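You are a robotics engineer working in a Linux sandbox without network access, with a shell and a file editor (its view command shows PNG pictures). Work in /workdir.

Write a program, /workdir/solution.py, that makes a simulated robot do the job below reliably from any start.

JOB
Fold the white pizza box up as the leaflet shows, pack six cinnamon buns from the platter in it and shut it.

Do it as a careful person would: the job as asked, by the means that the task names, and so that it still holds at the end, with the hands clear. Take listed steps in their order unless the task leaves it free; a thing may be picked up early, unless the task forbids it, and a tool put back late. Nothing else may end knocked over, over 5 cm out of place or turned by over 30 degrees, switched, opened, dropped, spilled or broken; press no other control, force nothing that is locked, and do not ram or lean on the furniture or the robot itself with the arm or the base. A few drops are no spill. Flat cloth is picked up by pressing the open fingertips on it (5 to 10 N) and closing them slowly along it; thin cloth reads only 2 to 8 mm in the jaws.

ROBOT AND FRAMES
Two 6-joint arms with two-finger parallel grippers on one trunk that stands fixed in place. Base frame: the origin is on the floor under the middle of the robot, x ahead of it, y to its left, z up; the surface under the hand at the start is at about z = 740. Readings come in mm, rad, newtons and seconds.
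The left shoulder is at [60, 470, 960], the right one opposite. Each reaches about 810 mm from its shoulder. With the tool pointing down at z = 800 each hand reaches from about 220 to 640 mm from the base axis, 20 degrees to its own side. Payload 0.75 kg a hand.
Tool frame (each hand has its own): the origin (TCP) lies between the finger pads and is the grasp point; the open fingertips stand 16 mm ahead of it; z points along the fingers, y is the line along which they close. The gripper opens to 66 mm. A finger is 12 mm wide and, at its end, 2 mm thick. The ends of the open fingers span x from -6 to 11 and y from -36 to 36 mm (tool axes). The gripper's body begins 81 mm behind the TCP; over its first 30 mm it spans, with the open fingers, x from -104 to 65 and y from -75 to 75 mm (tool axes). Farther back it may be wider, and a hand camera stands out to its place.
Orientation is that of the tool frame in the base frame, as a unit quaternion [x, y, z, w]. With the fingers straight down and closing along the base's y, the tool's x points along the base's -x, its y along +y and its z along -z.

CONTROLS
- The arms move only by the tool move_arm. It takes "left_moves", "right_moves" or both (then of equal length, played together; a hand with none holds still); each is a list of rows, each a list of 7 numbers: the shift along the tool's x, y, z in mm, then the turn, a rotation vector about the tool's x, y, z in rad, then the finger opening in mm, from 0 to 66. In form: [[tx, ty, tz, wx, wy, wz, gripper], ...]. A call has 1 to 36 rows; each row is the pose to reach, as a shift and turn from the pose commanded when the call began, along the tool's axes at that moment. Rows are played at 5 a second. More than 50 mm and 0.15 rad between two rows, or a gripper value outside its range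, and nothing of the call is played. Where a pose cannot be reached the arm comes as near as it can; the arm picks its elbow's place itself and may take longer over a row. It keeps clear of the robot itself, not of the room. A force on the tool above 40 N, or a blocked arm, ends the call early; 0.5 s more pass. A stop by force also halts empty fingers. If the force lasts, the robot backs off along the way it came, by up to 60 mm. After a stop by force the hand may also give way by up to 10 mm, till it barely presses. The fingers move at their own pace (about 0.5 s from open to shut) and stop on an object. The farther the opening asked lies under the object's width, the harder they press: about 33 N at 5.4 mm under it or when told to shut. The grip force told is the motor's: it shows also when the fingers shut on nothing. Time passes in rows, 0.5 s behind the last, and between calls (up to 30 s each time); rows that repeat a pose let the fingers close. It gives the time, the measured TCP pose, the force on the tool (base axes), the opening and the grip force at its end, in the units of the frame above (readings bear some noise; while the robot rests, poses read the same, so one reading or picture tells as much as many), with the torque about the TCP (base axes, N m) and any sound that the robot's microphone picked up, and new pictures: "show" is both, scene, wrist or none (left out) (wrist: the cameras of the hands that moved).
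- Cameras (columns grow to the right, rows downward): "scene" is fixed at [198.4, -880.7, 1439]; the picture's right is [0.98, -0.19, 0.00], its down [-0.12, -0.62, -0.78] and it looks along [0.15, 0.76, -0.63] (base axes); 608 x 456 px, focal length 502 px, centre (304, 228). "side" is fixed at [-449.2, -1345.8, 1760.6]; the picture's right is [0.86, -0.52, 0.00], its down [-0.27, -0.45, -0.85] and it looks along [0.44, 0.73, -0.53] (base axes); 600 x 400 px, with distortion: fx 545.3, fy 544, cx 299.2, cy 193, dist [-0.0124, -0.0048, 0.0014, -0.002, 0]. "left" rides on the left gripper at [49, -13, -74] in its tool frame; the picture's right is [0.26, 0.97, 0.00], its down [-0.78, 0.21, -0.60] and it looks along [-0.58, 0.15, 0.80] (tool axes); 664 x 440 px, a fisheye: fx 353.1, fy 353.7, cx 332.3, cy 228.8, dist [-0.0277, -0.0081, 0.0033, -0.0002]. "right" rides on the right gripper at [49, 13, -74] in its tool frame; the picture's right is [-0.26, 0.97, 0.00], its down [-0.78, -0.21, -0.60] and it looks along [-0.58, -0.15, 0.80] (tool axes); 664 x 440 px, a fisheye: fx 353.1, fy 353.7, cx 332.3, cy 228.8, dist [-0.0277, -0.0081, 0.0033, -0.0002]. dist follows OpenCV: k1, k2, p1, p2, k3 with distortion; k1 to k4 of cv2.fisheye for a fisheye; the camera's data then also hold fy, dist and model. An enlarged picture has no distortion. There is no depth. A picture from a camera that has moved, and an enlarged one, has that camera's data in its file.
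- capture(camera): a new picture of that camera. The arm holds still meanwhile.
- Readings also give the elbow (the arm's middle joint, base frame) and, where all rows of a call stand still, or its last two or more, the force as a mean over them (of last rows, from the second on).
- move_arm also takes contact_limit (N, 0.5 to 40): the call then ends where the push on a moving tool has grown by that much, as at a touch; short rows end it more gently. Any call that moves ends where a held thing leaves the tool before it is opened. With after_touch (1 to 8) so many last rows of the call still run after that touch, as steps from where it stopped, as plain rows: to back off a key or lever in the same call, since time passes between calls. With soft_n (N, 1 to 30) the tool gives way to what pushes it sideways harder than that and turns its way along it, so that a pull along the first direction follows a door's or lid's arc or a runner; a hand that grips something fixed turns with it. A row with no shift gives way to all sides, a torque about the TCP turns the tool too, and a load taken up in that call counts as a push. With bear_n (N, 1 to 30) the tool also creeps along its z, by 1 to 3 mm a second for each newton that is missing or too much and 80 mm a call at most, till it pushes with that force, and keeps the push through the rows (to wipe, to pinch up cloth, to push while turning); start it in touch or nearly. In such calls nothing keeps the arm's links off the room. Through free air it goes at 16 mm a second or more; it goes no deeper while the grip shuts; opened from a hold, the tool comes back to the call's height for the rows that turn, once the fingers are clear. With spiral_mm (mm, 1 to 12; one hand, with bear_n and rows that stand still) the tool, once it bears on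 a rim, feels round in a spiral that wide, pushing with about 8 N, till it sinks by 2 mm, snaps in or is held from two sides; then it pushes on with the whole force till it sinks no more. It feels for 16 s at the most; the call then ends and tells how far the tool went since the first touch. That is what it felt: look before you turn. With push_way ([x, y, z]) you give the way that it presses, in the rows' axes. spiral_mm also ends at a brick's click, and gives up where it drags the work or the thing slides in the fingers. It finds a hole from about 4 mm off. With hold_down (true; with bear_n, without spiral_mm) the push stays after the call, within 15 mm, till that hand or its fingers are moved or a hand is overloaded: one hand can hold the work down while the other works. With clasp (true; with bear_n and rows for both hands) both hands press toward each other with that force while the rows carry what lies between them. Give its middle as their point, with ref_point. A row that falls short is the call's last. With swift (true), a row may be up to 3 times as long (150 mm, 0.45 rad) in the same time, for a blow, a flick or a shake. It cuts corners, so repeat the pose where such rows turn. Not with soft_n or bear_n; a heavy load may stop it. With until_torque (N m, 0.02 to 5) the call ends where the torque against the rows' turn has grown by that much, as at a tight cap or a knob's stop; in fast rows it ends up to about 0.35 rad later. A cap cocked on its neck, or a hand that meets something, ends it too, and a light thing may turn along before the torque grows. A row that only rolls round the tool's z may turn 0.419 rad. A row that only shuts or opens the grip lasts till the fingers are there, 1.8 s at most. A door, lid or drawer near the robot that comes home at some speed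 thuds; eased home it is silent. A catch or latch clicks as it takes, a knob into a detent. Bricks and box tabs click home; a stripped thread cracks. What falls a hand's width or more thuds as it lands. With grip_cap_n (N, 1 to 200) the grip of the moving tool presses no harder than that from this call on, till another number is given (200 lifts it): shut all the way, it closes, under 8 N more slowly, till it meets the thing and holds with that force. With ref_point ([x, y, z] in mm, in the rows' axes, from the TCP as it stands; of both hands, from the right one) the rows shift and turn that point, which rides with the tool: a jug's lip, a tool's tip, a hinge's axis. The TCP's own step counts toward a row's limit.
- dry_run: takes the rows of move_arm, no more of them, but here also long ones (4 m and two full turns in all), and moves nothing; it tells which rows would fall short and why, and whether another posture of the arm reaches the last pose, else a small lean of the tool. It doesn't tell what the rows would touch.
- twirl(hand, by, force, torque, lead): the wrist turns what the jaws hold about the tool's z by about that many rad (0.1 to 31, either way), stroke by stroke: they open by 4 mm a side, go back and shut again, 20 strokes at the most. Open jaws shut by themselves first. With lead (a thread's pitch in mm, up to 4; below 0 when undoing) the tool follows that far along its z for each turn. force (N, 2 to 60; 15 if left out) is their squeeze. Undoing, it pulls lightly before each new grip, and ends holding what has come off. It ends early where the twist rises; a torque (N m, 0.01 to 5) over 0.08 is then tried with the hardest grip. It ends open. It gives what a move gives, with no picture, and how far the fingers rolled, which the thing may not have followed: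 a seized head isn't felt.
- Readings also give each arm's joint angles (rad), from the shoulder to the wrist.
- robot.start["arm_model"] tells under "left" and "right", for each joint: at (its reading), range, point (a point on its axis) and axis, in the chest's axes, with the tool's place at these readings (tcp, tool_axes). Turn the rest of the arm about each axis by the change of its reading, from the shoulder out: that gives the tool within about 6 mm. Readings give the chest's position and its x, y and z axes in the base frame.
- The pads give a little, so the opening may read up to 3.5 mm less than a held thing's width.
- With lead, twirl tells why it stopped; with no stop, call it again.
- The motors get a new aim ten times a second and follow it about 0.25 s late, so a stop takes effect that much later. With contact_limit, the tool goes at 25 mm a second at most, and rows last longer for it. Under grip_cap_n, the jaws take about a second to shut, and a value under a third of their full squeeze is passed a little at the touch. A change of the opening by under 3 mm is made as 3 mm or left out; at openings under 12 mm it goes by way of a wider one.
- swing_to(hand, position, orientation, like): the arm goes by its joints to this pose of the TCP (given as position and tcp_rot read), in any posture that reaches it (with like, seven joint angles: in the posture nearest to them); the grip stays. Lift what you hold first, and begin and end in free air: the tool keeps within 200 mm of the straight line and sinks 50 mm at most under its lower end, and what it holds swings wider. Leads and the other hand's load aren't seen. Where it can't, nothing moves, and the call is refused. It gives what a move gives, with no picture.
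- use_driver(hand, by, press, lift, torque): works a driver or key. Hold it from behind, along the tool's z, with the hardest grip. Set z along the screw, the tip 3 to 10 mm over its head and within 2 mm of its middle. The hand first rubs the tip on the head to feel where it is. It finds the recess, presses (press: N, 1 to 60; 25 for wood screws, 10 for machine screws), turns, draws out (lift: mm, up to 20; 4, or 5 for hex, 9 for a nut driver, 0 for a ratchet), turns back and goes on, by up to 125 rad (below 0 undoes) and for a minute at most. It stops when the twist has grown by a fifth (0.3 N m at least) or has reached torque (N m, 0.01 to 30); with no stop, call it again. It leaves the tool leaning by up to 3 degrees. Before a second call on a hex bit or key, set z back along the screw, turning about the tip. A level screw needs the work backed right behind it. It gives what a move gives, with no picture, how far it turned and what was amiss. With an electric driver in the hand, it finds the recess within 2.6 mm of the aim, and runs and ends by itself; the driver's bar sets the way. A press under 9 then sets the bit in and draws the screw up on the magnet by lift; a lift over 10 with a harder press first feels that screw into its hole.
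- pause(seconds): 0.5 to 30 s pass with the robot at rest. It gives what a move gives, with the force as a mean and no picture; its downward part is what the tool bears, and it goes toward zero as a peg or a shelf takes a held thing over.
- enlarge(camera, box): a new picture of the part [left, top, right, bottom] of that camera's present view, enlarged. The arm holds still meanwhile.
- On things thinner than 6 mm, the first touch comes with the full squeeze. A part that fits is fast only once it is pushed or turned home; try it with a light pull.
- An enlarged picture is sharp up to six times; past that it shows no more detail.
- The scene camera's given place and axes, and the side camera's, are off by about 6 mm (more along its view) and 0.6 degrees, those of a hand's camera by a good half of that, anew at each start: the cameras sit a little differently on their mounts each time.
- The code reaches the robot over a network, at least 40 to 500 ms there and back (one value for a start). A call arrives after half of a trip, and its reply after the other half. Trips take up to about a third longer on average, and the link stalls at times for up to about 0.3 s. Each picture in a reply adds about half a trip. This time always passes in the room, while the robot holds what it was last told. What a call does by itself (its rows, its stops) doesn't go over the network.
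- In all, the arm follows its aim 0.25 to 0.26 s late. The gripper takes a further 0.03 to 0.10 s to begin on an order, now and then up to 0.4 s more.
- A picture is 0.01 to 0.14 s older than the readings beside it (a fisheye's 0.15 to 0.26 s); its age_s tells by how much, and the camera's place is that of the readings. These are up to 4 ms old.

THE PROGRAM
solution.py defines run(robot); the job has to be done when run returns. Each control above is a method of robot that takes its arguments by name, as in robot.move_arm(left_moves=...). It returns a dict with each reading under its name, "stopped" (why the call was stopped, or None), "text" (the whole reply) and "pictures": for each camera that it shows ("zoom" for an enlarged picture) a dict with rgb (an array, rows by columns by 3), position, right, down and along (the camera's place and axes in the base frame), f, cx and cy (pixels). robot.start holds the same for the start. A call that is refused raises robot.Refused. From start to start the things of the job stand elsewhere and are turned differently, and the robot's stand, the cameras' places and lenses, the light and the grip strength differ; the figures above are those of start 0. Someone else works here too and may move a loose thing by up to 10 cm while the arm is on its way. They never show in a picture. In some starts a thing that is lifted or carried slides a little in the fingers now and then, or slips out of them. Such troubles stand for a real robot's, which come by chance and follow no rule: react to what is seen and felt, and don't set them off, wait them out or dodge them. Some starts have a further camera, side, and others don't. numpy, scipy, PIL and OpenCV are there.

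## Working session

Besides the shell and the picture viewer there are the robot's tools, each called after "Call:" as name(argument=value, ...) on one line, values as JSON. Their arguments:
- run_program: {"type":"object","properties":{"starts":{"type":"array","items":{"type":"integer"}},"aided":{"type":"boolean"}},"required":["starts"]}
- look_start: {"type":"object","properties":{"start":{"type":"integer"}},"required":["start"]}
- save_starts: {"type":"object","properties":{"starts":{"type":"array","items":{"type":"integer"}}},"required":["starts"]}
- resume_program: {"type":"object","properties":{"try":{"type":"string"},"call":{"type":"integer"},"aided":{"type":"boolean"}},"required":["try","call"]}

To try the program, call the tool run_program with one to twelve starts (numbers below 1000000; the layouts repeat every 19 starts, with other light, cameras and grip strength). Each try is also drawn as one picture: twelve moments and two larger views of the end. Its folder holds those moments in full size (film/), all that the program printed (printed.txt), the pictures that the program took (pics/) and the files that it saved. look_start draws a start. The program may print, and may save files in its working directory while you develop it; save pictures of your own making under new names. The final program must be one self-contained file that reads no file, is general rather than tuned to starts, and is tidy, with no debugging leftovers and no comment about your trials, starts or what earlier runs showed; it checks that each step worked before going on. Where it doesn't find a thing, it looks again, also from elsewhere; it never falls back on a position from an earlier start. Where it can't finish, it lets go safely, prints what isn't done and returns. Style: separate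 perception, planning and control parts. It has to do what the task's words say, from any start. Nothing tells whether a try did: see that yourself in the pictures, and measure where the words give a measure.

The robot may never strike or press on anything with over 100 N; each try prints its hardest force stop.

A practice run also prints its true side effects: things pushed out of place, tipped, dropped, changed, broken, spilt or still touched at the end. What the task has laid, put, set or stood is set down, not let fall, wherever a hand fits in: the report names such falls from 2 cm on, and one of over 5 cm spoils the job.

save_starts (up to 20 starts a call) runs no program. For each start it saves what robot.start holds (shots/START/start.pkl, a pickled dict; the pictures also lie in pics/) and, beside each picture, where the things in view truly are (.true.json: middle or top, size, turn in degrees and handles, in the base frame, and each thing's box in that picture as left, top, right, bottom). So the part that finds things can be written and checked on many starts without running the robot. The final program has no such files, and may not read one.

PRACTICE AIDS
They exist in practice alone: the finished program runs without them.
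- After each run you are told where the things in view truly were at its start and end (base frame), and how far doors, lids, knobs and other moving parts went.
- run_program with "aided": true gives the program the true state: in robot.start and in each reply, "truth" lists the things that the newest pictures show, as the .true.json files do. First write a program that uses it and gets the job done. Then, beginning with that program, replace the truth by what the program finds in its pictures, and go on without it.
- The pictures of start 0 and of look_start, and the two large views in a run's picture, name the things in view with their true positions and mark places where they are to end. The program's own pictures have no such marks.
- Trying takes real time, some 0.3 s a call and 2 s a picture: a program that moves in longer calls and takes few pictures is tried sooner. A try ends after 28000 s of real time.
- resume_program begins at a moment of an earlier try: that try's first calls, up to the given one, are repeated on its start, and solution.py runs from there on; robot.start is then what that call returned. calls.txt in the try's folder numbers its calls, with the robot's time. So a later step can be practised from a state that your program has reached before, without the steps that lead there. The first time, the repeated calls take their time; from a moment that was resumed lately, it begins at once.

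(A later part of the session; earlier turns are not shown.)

```bash
cd /workdir; wc src/*; cat src/a_geometry.py src/c_planning.py
```

```text
   321   1800  14407 src/a_geometry.py
   427   2976  23636 src/b_perception.py
   420   2832  22005 src/c_planning.py
   577   2889  26369 src/d_control.py
   442   1913  20471 src/e_job.py
  2187  12410 106888 total
"""Fold a pizza box, pack six buns in it and shut it.

The file has four parts: geometry and models, perception, control, and the plan of the job.
Lengths are in mm, forces in N and angles in degrees, except for the arms' joints (rad).
"""
import contextlib
import functools
import itertools
import re

import cv2
import numpy as np
from scipy.ndimage import gaussian_filter, map_coordinates
from scipy.optimize import least_squares
from scipy.spatial.transform import Rotation


class Failed(Exception):
    """A step could not be done."""


# ======================================================================================
# Geometry and models
# ======================================================================================

TABLE = 740.0
DOWN = np.diag([-1.0, 1.0, -1.0])       # fingers down, closing along y
TIP_X, TIP_Z = 3.8, 16.0                # middle of the fingertips in the tool frame
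OPEN = 66.0
PLATTER, PLATTER_TOP = np.array([260.0, 170.0]), TABLE + 10
BUNS, BUN_RADIUS, BUN_HEIGHT = 6, 25.0, 24.0


def sin(degrees):
    return np.sin(np.radians(degrees))


def cos(degrees):
    return np.cos(np.radians(degrees))


def unit(vector):
    vector = np.asarray(vector, float)
    return vector / (np.linalg.norm(vector, axis=-1, keepdims=True) + 1e-12)


def rot_x(degrees):
    c, s = cos(degrees), sin(degrees)
    return np.array([[1, 0, 0], [0, c, -s], [0, s, c]])


def rot_y(degrees):
    c, s = cos(degrees), sin(degrees)
    return np.array([[c, 0, s], [0, 1, 0], [-s, 0, c]])


def rot_z(degrees):
    c, s = cos(degrees), sin(degrees)
    return np.array([[c, -s, 0], [s, c, 0], [0, 0, 1]])


def pose(position, rotation=np.eye(3)):
    frame = np.eye(4)
    frame[:3, :3], frame[:3, 3] = rotation, position
    return frame


def on_table(x, y, yaw):
    return pose([x, y, TABLE], rot_z(yaw))


def carry(frame, points):
    return np.asarray(points, float) @ frame[:3, :3].T + frame[:3, 3]


def from_twist(twist):
    return pose(twist[:3], Rotation.from_rotvec(twist[3:]).as_matrix())


def twist_between(start, end):
    """Shift and rotation vector that lead from one pose to another, in the first one's axes."""
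    step = np.linalg.inv(start) @ end
    return np.r_[step[:3, 3], Rotation.from_matrix(step[:3, :3]).as_rotvec()]


def poses_between(start, end, step, turn):
    twist = twist_between(start, end)
    count = max(1, int(np.ceil(max(np.linalg.norm(twist[:3]) / step, np.linalg.norm(twist[3:]) / turn))))
    return [start @ from_twist(twist * k / count) for k in range(1, count + 1)]


def tool_pose(frame, point, rotation, finger=0.0):
    """Tool pose that puts the fingertip at tool y = `finger` on a point of a frame."""
    return frame @ pose(np.asarray(point, float) - rotation @ [TIP_X, finger, TIP_Z], rotation)


class Kinematics:
    """One arm's six joints: waist, shoulder, elbow, forearm roll, wrist pitch and wrist roll."""

    UPPER, FORE, HAND = np.array([59.55, 0, 300.0]), 300.0, 199.8
    REACH, STRETCHED, LEAST_PITCH = 590.0, 0.725, 0.3       # of the wrist; the elbow's and the wrist's least bends
    LOW = np.array([-3.0, -1.8, 0.65, -3.0, 0.0, -3.0])
    HIGH = np.array([3.0, 1.2, 3.05, 3.0, 2.15, 3.0])

    def __init__(self, side):
        self.shoulder = np.array([60.0, 470.0 if side == "left" else -470.0, 960.0])

    def chain(self, joints):
        """The tool's pose, the joints' axes and a point on each."""
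        links = ([0, 0, 0], [0, 0, 0], self.UPPER, [0, 0, self.FORE], [0, 0, 0], [0, 0, 0])
        rotation, point, axes, points = np.eye(3), self.shoulder, [], []
        for angle, link, axis in zip(np.degrees(joints), links, (2, 1, 1, 2, 1, 2)):
            point = point + rotation @ link
            rotation = rotation @ (rot_z if axis == 2 else rot_y)(angle)
            axes.append(rotation[:, axis])
            points.append(point)
        return pose(point + self.HAND * rotation[:, 2], rotation), np.array(axes), np.array(points)

    def forward(self, joints):
        return self.chain(joints)[0]

    def inverse(self, tool):
        """Joint angles for a tool pose; beyond its reach the arm is taken as stretched."""
        wrist = tool[:3, 3] - self.HAND * tool[:3, 2] - self.shoulder
        upper, crank = np.linalg.norm(self.UPPER), np.arctan2(self.UPPER[0], self.UPPER[2])
        bend = np.arccos(np.clip((wrist @ wrist - upper ** 2 - self.FORE ** 2) / (2 * upper * self.FORE), -1, 1))
        waist = np.arctan2(wrist[1], wrist[0])
        shoulder = (np.arctan2(np.hypot(*wrist[:2]), wrist[2]) - crank
                    - np.arctan2(self.FORE * np.sin(bend), upper + self.FORE * np.cos(bend)))
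        rest = (rot_z(np.degrees(waist)) @ rot_y(np.degrees(shoulder + bend + crank))).T @ tool[:3, :3]
        return np.array([waist, shoulder, bend + crank, np.arctan2(rest[1, 2], rest[0, 2]),
                         np.arccos(np.clip(rest[2, 2], -1, 1)), np.arctan2(rest[2, 1], -rest[2, 0])])

    def reaches(self, tool):
        joints = self.inverse(tool)
        return bool(np.all(joints > self.LOW) and np.all(joints < self.HIGH))

    def ease(self, tool):
        """How far (mm) a pose is from the stretched arm, and from the straight wrist at which the joints whirl."""
        wrist = tool[:3, 3] - self.HAND * tool[:3, 2] - self.shoulder
        return min(self.REACH - np.linalg.norm(wrist), (self.inverse(tool)[4] - self.LEAST_PITCH) * self.HAND)

    def gravity(self, joints):
        """Torque of the arm's own weight on each joint (N m)."""
        tool, axes, points = self.chain(joints)
        masses = ((0.8, (points[1] + points[2]) / 2, 2), (0.7, (points[2] + points[4]) / 2, 3),
                  (0.9, 0.65 * points[4] + 0.35 * tool[:3, 3], 5))
        torque = np.zeros(6)
        for mass, middle, borne_by in masses:
            arms = (middle - points[:borne_by]) / 1000
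            torque[:borne_by] -= 9.81 * mass * (arms[:, 1] * axes[:borne_by, 0] - arms[:, 0] * axes[:borne_by, 1])
        return torque


# The blank lies in the box frame: origin under the middle of the base, u across, v toward the
# front wall. "Right" is the side with u < 0.
CARD = 2.8
HALF_WIDTH, HALF_DEPTH, WALL = 101.5, 86.5, 53.5
LID_HINGE, LID_HALF_WIDTH, LID_DEPTH = -140.5, 97.5, 162.0


class Panel:
    """A convex piece of the blank. Its hinge passes through `hinge`, square to `outward`."""

    SPACING = 6.0

    def __init__(self, name, parent, hinge, outward, corners, creases, holes=()):
        self.name, self.parent = name, parent
        self.hinge, self.outward = np.array([*hinge, CARD / 2]), np.array([*outward, 0.0])
        corners = np.array(corners, float)
        sides = self.sides_of(corners)
        self.corners = np.array([[*c, z] for c in corners for z in (0, CARD)])
        self.planes = np.array([[0, 0, 1, -CARD], [0, 0, -1, 0]] + [[*n, 0, -n @ a] for a, _, n in sides])
        self.white = np.array([True, True] + [k in creases for k in range(len(sides))])
        edges = [(*side, z, False) for side in sides for z in (0, CARD)]
        edges += [(a, b, -n, CARD, True) for hole in holes for a, b, n in self.sides_of(np.array(hole, float))]
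        points, tangents, normals, in_hole = [], [], [], []
        for a, b, normal, z, hole in edges:
            count = int(np.linalg.norm(b - a) / self.SPACING)
            for share in (np.arange(count) + 1) / (count + 1):
                points.append([*(a + share * (b - a)), z])
                tangents.append([*unit(b - a), 0])
                normals.append([*normal, 0])
                in_hole.append(hole)
        self.points, self.tangents, self.normals, self.in_hole = map(np.array, (points, tangents, normals, in_hole))

    @staticmethod
    def sides_of(corners):
        sides = []
        for a, b in zip(corners, np.roll(corners, -1, 0)):
            normal = unit([b[1] - a[1], a[0] - b[0]])
            sides.append((a, b, normal * np.sign(normal @ (a - corners.mean(0)))))
        return sides

    def bent(self, angle):
        axes = np.stack([self.outward, np.cross([0, 0, 1], self.outward), [0, 0, 1]], 1)
        rotation = axes @ rot_y(-angle) @ axes.T
        return pose(self.hinge - rotation @ self.hinge, rotation)


def blank_panels():
    def strip(name, parent, near, far, near_half, far_half, creases):
        corners = [(-near_half, near), (near_half, near), (far_half, far), (-far_half, far)]
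        return Panel(name, parent, (0, near), (0, np.sign(far - near)), corners, creases)

    slots = [[(s * 37.7, 78), (s * 74.7, 78), (s * 74.7, 82.8), (s * 37.7, 82.8)] for s in (-1, 1)]
    base = [(s * HALF_WIDTH, t * HALF_DEPTH) for s, t in ((-1, -1), (1, -1), (1, 1), (-1, 1))]
    panels = [Panel("base", None, (0, 0), (1, 0), base, range(4), slots),
              strip("front wall", "base", HALF_DEPTH, 140, 102.8, 102.8, (0, 2)),
              strip("wall top", "front wall", 140, 147, 99, 99, (0, 2)),
              strip("inner wall", "wall top", 147, 197.5, 98.8, 96.0, (0,)),
              strip("back wall", "base", -HALF_DEPTH, LID_HINGE, 101.6, 101.6, (0, 2)),
              strip("lid", "back wall", LID_HINGE, LID_HINGE - LID_DEPTH, LID_HALF_WIDTH, LID_HALF_WIDTH, range(4)),
              strip("lid flap", "lid", LID_HINGE - LID_DEPTH, -347.5, 93.3, 81, (0,))]
    side = [(HALF_WIDTH, -83.6), (HALF_WIDTH, 83.6), (155.0, 83.6), (155.0, -83.6)]
    ear = [(105.4, 83.6), (153.1, 83.6), (153.1, 123.0), (143.1, 143.2), (105.4, 143.2)]
    wing = [(LID_HALF_WIDTH, -146), (LID_HALF_WIDTH, -296.5), (142.7, -278.2), (142.7, -194.8), (133.1, -176.8),
            (124.1, -163.3), (115.0, -153.4), (106.7, -147.6)]
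    tab = [(38.3, 197.5), (74.8, 197.5), (71.5, 200.6), (41.2, 200.6)]
    for hand, s in (("right", -1), ("left", 1)):
        panels += [Panel(f"{hand} side", "base", (s * HALF_WIDTH, 0), (s, 0), np.multiply(side, (s, 1)), (0, 1, 3)),
                   Panel(f"{hand} lid wing", "lid", (s * LID_HALF_WIDTH, 0), (s, 0), np.multiply(wing, (s, 1)), (0,)),
                   Panel(f"{hand} tab", "inner wall", (0, 197.5), (0, 1), np.multiply(tab, (s, 1)), (0,))]
        panels += [Panel(f"{hand} {end} ear", f"{hand} side", (0, t * 83.6), (0, t), np.multiply(ear, (s, t)), (0,))
                   for end, t in (("front", 1), ("back", -1))]
    return {panel.name: panel for panel in panels}


PANELS = blank_panels()
HINGES = [name for name in PANELS if name != "base" and not name.endswith("tab")]
LOCKED = {"front wall": 89.5, "wall top": 86.0, "inner wall": 93.5, "left side": 89.0, "right side": 89.0,
          "left front ear": 89.5, "right front ear": 89.5}


def hanging_on(names):
    """The named panels and all that hang on them."""
    found = []
    for name, panel in PANELS.items():
        if name in names or panel.parent in found:
            found.append(name)
    return found


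class Box:
    """Where the box stands and how far each of its creases is bent."""

    def __init__(self, x, y, yaw, angles=None):
        self.x, self.y, self.yaw = x, y, yaw
        self.angles = dict(angles or dict.fromkeys(HINGES, 0.0))

    @property
    def frame(self):
        return on_table(self.x, self.y, self.yaw)

    def moved(self, x, y, yaw):
        return Box(x, y, yaw, self.angles)

    def bent(self, angles):
        return Box(self.x, self.y, self.yaw, {**self.angles, **angles})

    def is_loose(self, hinge):
        """Whether to look for a change in a crease: not while it is flat, nor once the inner wall is rolled over it.

        The wall top is too narrow to tell its angle by sight.
        """
        if hinge == "wall top" or hinge in LOCKED and self.angles["wall top"] > 50:
            return False
        return bool(self.angles[hinge]) or hinge.endswith("ear") and self.angles[PANELS[hinge].parent] > 60

    def panel_frames(self):
        frames = {None: self.frame}
        for name, panel in PANELS.items():
            frames[name] = frames[panel.parent] @ panel.bent(self.angles.get(name, 0.0))
        return frames

    def corners(self, names=PANELS):
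        frames = self.panel_frames()
        return np.concatenate([carry(frames[name], PANELS[name].corners) for name in names])

    def first_hits(self, origin, rays):
        """For each ray: the distance to the card, and how white it looks there. Steep outer faces may lie in shade."""
        frames = self.panel_frames()
        nearest, white = np.full(len(rays), np.inf), np.zeros(len(rays))
        for name, panel in PANELS.items():
            planes = panel.planes @ np.linalg.inv(frames[name])
            slope = rays @ planes[:, :3].T
            crossing = -(planes @ [*origin, 1]) / np.where(abs(slope) < 1e-9, 1e-9, slope)
            entries = np.where(slope < 0, crossing, -np.inf)
            entry, leaving = entries.max(1), np.where(slope >= 0, crossing, np.inf).min(1)
            hit = (entry < leaving) & (entry > 0) & (entry < nearest)
            shaded = (np.arange(len(planes)) == 1) & (planes[:, 2] < 0.3)
            nearest[hit], white[hit] = entry[hit], (panel.white - shaded / 2)[entries.argmax(1)[hit]]
        return nearest, white

    def is_near(self, points, margin):
        """Which of the points lie, seen from above, no farther than this outside the card's outline."""
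        outline = cv2.convexHull(np.float32(self.corners()[:, :2]))
        return np.array([cv2.pointPolygonTest(outline, (float(x), float(y)), True) > -margin for x, y, _ in points], bool)

    def footprint(self, grid, margin=0.0):
        """Mask of the cells of a table grid that lie under the card."""
        mask = np.zeros(grid.shape, np.uint8)
        for name in PANELS:
            cells = np.round(grid.cells(self.corners([name])) * 16).astype(np.int32)
            cv2.fillConvexPoly(mask, cv2.convexHull(cells), 1, shift=4)
        return cv2.distanceTransform(1 - mask, cv2.DIST_L2, 3) * grid.step <= margin


class Grid:
    """Square cells over a part of the table; columns run along x and rows along y."""

    def __init__(self, x_range, y_range, step):
        self.origin, self.step = np.array([x_range[0], y_range[0]], float), step
        self.xy = np.stack(np.meshgrid(np.arange(*x_range, step), np.arange(*y_range, step)), -1)
        self.shape = self.xy.shape[:2]

    def cells(self, points):
        return (np.asarray(points)[..., :2] - self.origin) / self.step

    def points(self, height):
        return np.dstack([self.xy, np.full(self.shape, height)])


# ======================================================================================
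# Planning
# ======================================================================================

ACROSS = rot_z(90) @ DOWN               # fingers down, closing along x
CLEAR = 110.0                           # fingertips this far above the card pass over the walls
PARKED = {"left": pose([340, 200, 1030], rot_x(-38) @ rot_z(-90) @ DOWN),       # its camera overlooks the box
< truncated lines 337-470 >
...) for angle in (-35, 90, 155)]


FRONT_EARS, BACK_EARS = [Ear("right"), Ear("left")], [BackEar("right"), BackEar("left")]


class RollOver:
    """The left hand's way of standing the front wall up and rolling the inner wall down over the ears."""

    ACROSS_AT, LEANS, MIDDLE = -5.0, (38.0, 55.0), 83.5
    HOLD = tool_pose(np.eye(4), [-15, -25, CARD], rot_x(30) @ DOWN, -5)
    ROLLED, RIDGE = {**LOCKED, "wall top": 58.0, "inner wall": 121.0, "left side": 88.0, "right side": 88.0}, 80.5

    @staticmethod
    def sprung(box):
        """The box after the wall has sprung back. The wall top keeps a bend if the inner wall has ever been down."""
        return box.bent({"front wall": 54.0, "wall top": 31.0 if box.angles["wall top"] > 25 else 6.0, "inner wall": 82.0,
                         "left side": 82.0, "right side": 82.0, "left front ear": 86.0, "right front ear": 86.0})

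    @classmethod
    def hand(cls, outer, inner):
        """Tool pose and opening for the fingertips' (v, height) outside and inside the wall."""
        lean = np.degrees(np.arctan2(inner[1] - outer[1], outer[0] - inner[0]))
        return tips_at([cls.ACROSS_AT, *inner], [cls.ACROSS_AT, *outer], np.interp(lean, (5, 35), (-25, 0)))

    @classmethod
    def behind_wall(cls, angle, radius):
        outer = np.array([HALF_DEPTH + 1 + radius * cos(angle) + CARD / 2, CARD / 2 + radius * sin(angle)])
        lean = np.interp(angle, (15, 50), cls.LEANS)
        return cls.hand(outer, outer + OPEN * np.array([-cos(lean), sin(lean)]))

    @classmethod
    def approach(cls, wall):
        return cls.behind_wall(max(7, wall - 15), 62)[0]

    @classmethod
    def raising(cls, wall):
        """Up behind the wall, and with the inner finger onto the inner wall, just beside the ridge."""
        start = max(8, wall - 14)
        return ([cls.behind_wall(start, 54)]
                + [cls.behind_wall(angle, 47 - angle / 18) for angle in range(10, 91, 16) if angle > start]
                + [cls.hand((89, height), inner) for height, *inner in ((42, 58, 90), (41, 66, 80), (40, 72, 70), (40, 74, 65))])

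    @classmethod
    def clamp(cls):
        return cls.hand((88.3, 39), (74, 63))

    @classmethod
    def rolling(cls):
        """The inner fingertip slides away from the ridge as it presses, and so draws the wall top over."""
        tips = ((31, 64, 52), (27, 60, 46), (23, 57, 40), (21, 57, 34), (20, 60, 29), (19, 65, 24), (19, 71, 21), (19, 77, 20))
        return [cls.hand((86.5, height), inner) for height, *inner in tips]

    @staticmethod
    def squaring(sign):
        """The right hand's pose astride a side, and the opening that stands the side upright. It leans off the robot."""
        lean, opening = (3, 0) if sign > 0 else (16, 9)
        return tool_pose(np.eye(4), [sign * (HALF_WIDTH - 1 - opening / 3), -45, 24],
                         rot_y(-sign * lean) @ rot_x(15) @ ACROSS), opening

    @staticmethod
    def astride(v, height, lean=0.0):
        """The left hand's fingertips on both sides of the doubled wall."""
        return tool_pose(np.eye(4), [-15, v, height], rot_x(lean) @ DOWN @ rot_y(-25))

    @staticmethod
    def on_ridge(v):
        """The right hand's closed fingertips on the wall top, with their edges across it."""
        return tool_pose(np.eye(4), [80, v, 58], rot_y(18) @ ACROSS)

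    @classmethod
    def key_poses(cls, left, right):
        return ([(left, tool) for tool in (cls.approach(0), cls.rolling()[-1][0], cls.astride(cls.MIDDLE, 5))]
                + [(right, tool) for tool in (cls.HOLD, cls.squaring(1)[0], cls.squaring(-1)[0], cls.on_ridge(cls.RIDGE))])


class Lid:
    """The right hand's ways of raising the back wall and shutting the lid, while the left one holds the front wall.

    Points are (v, height) in the box frame. A hand with a positive lean lies toward the front.
    """

    SHUT = {"back wall": 88.0, "lid": 93.0, "lid flap": 86.0, "left lid wing": 89.0, "right lid wing": 89.0}
    SPRUNG = {"back wall": 45.0, "lid": 40.0, "lid flap": 55.0}

    @staticmethod
    def slope(box):
        """How steeply the lid's far edge is seen from the foot of the back wall."""
        return box.angles["back wall"] + 0.75 * box.angles["lid"]

    @staticmethod
    def point(wall, lid, along, inside=0.0):
        """The point so far along the lid from its crease, and so far to its inner side."""
        slope = wall + lid
        return np.array([-HALF_DEPTH + (LID_HINGE + HALF_DEPTH) * cos(wall) - along * cos(slope) + inside * sin(slope),
                         CARD / 2 - (LID_HINGE + HALF_DEPTH) * sin(wall) + along * sin(slope) + inside * cos(slope)])

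    @staticmethod
    def hand(point, lean, finger=0.0):
        return tool_pose(np.eye(4), [0, *point], rot_x(-lean) @ DOWN, finger)

    @classmethod
    def by_flap(cls, slope, rest):
        """The flap, which rests at an angle of its own, between the fingers, with the lid at this slope."""
        wall, lid, flap = min(slope, 90), max(slope - 90, 0), np.interp(slope, (0, 100), (rest + 10, 35))
        return cls.hand(cls.point(wall, lid, LID_DEPTH + 22 * cos(flap), 22 * sin(flap)), slope + flap - 90)

    @classmethod
    def from_behind(cls, slope):
        """Tool pose and opening with the front finger on the lid; at last the other one stands behind the back wall."""
        wall, lid = min(slope, 90), max(slope - 90, 0)
        tip = cls.point(wall, lid, np.interp(lid, (0, 45, 52, 58), (138, 50, 50, 55)), -CARD / 2)
        lean = np.interp(lid, (0, 58, 80), (-50, -40, -22))
        backstop = (tip[0] + HALF_DEPTH + CARD / 2) / cos(lean)
        gap = np.interp(lid, (52, 58), (OPEN, min(OPEN, backstop)))
        return cls.hand(tip, lean, gap / 2), gap

    @classmethod
    def on_flap(cls, lid, flap):
        """The point of the flap's outer face on which the left hand pushes."""
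        return cls.point(90, lid, LID_DEPTH + 26 * cos(flap) + CARD / 2 * sin(flap), 26 * sin(flap) - CARD / 2 * cos(flap))

    @classmethod
    def key_poses(cls, left, right):
        return ([(left, tool) for tool in (ON_RIDGE, cls.hand((120, 175), 42), cls.hand((73, 48), 22))]
                + [(right, tool) for tool in (cls.by_flap(0, 40), cls.by_flap(100, 40), cls.from_behind(148)[0])])


class Packing:
    """Where the buns go, and how the left hand holds them: leaning, for reach, with its camera on the lower side."""

    SLOTS = np.array([(58, -38), (-58, -38), (0, -38), (58, 22), (-58, 22), (0, 22)], float)
    LIMITS = np.array([(-64, -52), (64, 42)], float)        # of a bun's middle, so that the lid's flaps pass it
    HELD = np.array([TIP_X, 0, 9])
    FINGERS = np.array([(x + widening * up, s * (BUN_RADIUS + 3.7 + 0.46 * up), TIP_Z - up) for up in range(0, 65, 4)
                        for x, widening in ((8.8, 0.19), (3.8, 0), (-1.3, -0.35)) for s in (-1, 1)])
    BODY = np.array([(x, y, -68) for x in (35, 63) for y in (-27, 1)] + [(65, y, -81) for y in (-40, 0, 40)]
                    + [(x, y, -81) for x in (-20, 20) for y in (-75, 75)] + [(-104, y, -81) for y in (-30, 30)])

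    @classmethod
    def hand(cls, point, yaw, lean, tilt=0.0):
        """Tool pose that holds a bun with the middle of its underside at a point."""
        rotation = rot_z(yaw) @ rot_y(tilt) @ rot_x(-lean) @ rot_z(-90) @ DOWN
        return pose(np.add(point, [0, 0, BUN_HEIGHT / 2]) - rotation @ cls.HELD, rotation)

    @classmethod
    def ease(cls, arm, tool):
        return min(arm.kinematics.ease(tool), carry(tool, cls.BODY)[:, 0].min() - Room.STAND_TOP)

    @staticmethod
    def off_buns(points, buns, floor):
        """The least distance of the points from the buns."""
        beside = np.linalg.norm(points[:, None, :2] - buns, axis=-1) - BUN_RADIUS
        return np.maximum(beside, points[:, 2:] - floor - BUN_HEIGHT).min(initial=np.inf)

    @classmethod
    def grasp(cls, arm, point, others, leans=(24, 30, 36, 42)):
        """The yaw and lean at which to take a bun on the table or the platter, or to set it down there."""
        toward = arm.kinematics.shoulder - point

        def score(option):
            tool = cls.hand(point, *option)
            ease = min(cls.ease(arm, tool @ pose([0, 0, -back])) for back in (0, 110))
            return min(ease, 8) + min(cls.off_buns(carry(tool, cls.FINGERS), others, point[2]), 12) - option[1] / 6

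        yaws = np.degrees(np.arctan2(-toward[0], toward[1])) + np.array([0, -15, 15, -30, 30, -45, 45, -60, -75])
        return max(itertools.product(yaws, leans), key=score)

    @staticmethod
    def first_bun(arm, buns):
        """The nearest bun goes first: the hand leans over its place to take the others."""
        return buns[np.linalg.norm(buns - arm.kinematics.shoulder, axis=1).argmin()]

    @classmethod
    def next_place(cls, arm, frame, packed, held_at):
        """Tool pose that sets a bun, held at this lean, in the next free place between the packed ones (u, v)."""
        def room(place):
            return np.linalg.norm(packed - place, axis=1).min(initial=np.inf) - 2 * BUN_RADIUS

        slot = max(cls.SLOTS, key=lambda place: min(room(place), -15))
        places = np.clip(slot + Grid((-20, 21), (-20, 21), 4).xy.reshape(-1, 2), *cls.LIMITS)
        places = sorted(places, key=lambda place: np.linalg.norm(place - slot) - 3 * min(room(place), 6))[:5]

        def score(option):
            place, yaw, lean, tilt = option
            tool = cls.hand([*place, CARD], yaw, lean, tilt)
            u, v, height = (points := carry(tool, np.vstack([cls.FINGERS, cls.BODY]))).T
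            off_walls = np.maximum(np.min([100 - abs(u), 78 - v, v + 81], 0), height - 57).min()
            return (min(off_walls, 4) + min(cls.off_buns(points, packed, CARD), 2) + 2 * min(room(place), 5)
                    + 2 * min(cls.ease(arm, frame @ tool), 3) - 0.4 * np.linalg.norm(place - slot)
                    - 0.2 * np.hypot(lean - held_at, tilt))

        options = itertools.product(places, range(-30, 46, 15), range(16, 41, 4), (-8, -4, 0, 4, 8))
        place, yaw, lean, tilt = max(options, key=score)
        return frame @ cls.hand([*place, CARD + BUN_RADIUS * sin(np.hypot(lean - held_at, tilt))], yaw, lean, tilt)

    @classmethod
    def key_poses(cls):
        return [cls.hand([*cls.SLOTS[0], CARD], 25, 32), cls.hand([*cls.SLOTS[1], CARD], -10, 30, 6)]

    @staticmethod
    def free_spot(platter, buns):
        """The spot on the platter that lies farthest from its buns."""
        half = PLATTER / 2 - BUN_RADIUS - 15
        spots = carry(platter, Grid(*[(-h, h + 1) for h in half], 5).points(PLATTER_TOP - TABLE).reshape(-1, 3))
        return max(spots, key=lambda spot: np.linalg.norm(buns - spot[:2], axis=1).min(initial=np.inf))


def handle(side):
    """Tool pose, in the box frame, that holds a standing side between the fingers."""
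    return tool_pose(np.eye(4), [HALF_WIDTH if side == "left side" else -HALF_WIDTH, 0, 24], ACROSS)


ON_RIDGE = tool_pose(np.eye(4), [0, 66, 57], rot_x(-56) @ DOWN)     # the closed fingers lie across the front wall
DRAG = tool_pose(np.eye(4), [0, -40, CARD], ACROSS)


class Room:
    """Tells how much space the box and the hands have at any place on the table."""

    STAND_FOOT, STAND_TOP = 125.0, 182.0        # the robot's stand ends at these x
    HAND = np.array([(x, y, -81) for x in (-104, -20, 65) for y in (-75, 0, 75)]
                    + [(x, y, -200) for x in (-40, 40) for y in (-40, 40)] + [(4, -45, 0), (4, 45, 0)])

    def __init__(self, standing, platter):
        self.standing, self.to_standing = standing, self.distances(standing)
        self.set_platter(platter)

    def set_platter(self, platter):
        self.platter, self.to_anything = platter, self.distances(self.standing | platter_holds(platter, WORK_AREA.xy))

    @staticmethod
    def distances(mask):
        outside, inside = (cv2.distanceTransform(np.uint8(m), cv2.DIST_L2, 5) for m in (~mask, mask))
        return np.minimum(outside - inside, 100) * WORK_AREA.step

    def margins(self, places, box, hands):
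        """The least clearance of the card and of the (arm, pose in the box frame) pairs at each (x, y, yaw)."""
        places = np.atleast_2d(places)

        def placed(points):
            flat = (points[:, 0] + 1j * points[:, 1]) * np.exp(1j * np.radians(places[:, 2:]))
            return np.stack([flat.real + places[:, :1], flat.imag + places[:, 1:2]], -1)

        def clearance(points, distances, edge):
            xy = placed(points)
            cells = np.clip(np.round(WORK_AREA.cells(xy)).astype(int), 0, np.subtract(distances.shape[::-1], 1))
            return np.minimum(distances[cells[..., 1], cells[..., 0]], xy[..., 0] - edge).min(1, initial=np.inf)

        outline = cv2.convexHull(np.float32(box.moved(0, 0, 0).corners()[:, :2]))[:, 0]
        outline = np.concatenate([np.linspace(a, b, int(np.linalg.norm(b - a) / 40) + 1, endpoint=False)
                                  for a, b in zip(outline, np.roll(outline, -1, 0))])
        margins = [clearance(outline, self.to_anything, self.STAND_FOOT)]
        for arm, tool in hands:
            points, wrist = carry(tool, self.HAND), carry(tool, [[0, 0, -Kinematics.HAND]])
            reach = np.linalg.norm(placed(wrist)[:, 0] - arm.kinematics.shoulder[:2], axis=1)
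            commanded = carry(tool @ arm.misreading(box.frame @ tool), self.HAND[:9])
            margins += [clearance(points[points[:, 2] < 45], self.to_anything, self.STAND_FOOT),
                        clearance(points, self.to_standing, 0), placed(commanded)[..., 0].min(1) - self.STAND_TOP,
                        Kinematics.REACH - np.hypot(reach, TABLE + wrist[0, 2] - arm.kinematics.shoulder[2])]
        return np.min(margins, 0)

    def margin(self, box, hands):
        return self.margins([box.x, box.y, box.yaw], box, hands)[0]

    def best_place(self, box, hands, mover, may_turn, later=()):
        """The roomiest place for the hands' work, and if possible for later work, that the mover can slide the box to."""
        here = np.array([box.x, box.y, box.yaw])
        yaws = np.r_[box.yaw, np.arange(-16, 17, 4)] if may_turn else [box.yaw]
        places = np.array(list(itertools.product(np.arange(300, 521, 6), np.arange(-300, -20, 6), yaws)), float)
        tightest = np.min([self.margins(here + share * (places - here), box, [mover])
                           for share in (0.15, 0.35, 0.6, 0.8, 1)], 0)
        places = np.vstack([here, places[tightest > min(2, self.margin(box, [mover]) - 2)]])
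        margins = self.margins(places, box, hands)
        scores = (np.minimum(margins, 12) + np.minimum(margins, 28) + 0.6 * np.clip(self.margins(places, box, later), -10, 20)
                  - 0.02 * np.linalg.norm((places - here)[:, :2], axis=1) - 0.04 * abs(places[:, 1] + 200)
                  - 0.7 * abs(places[:, 2]))
        return box.moved(*places[scores.argmax()]), scores.max()
```

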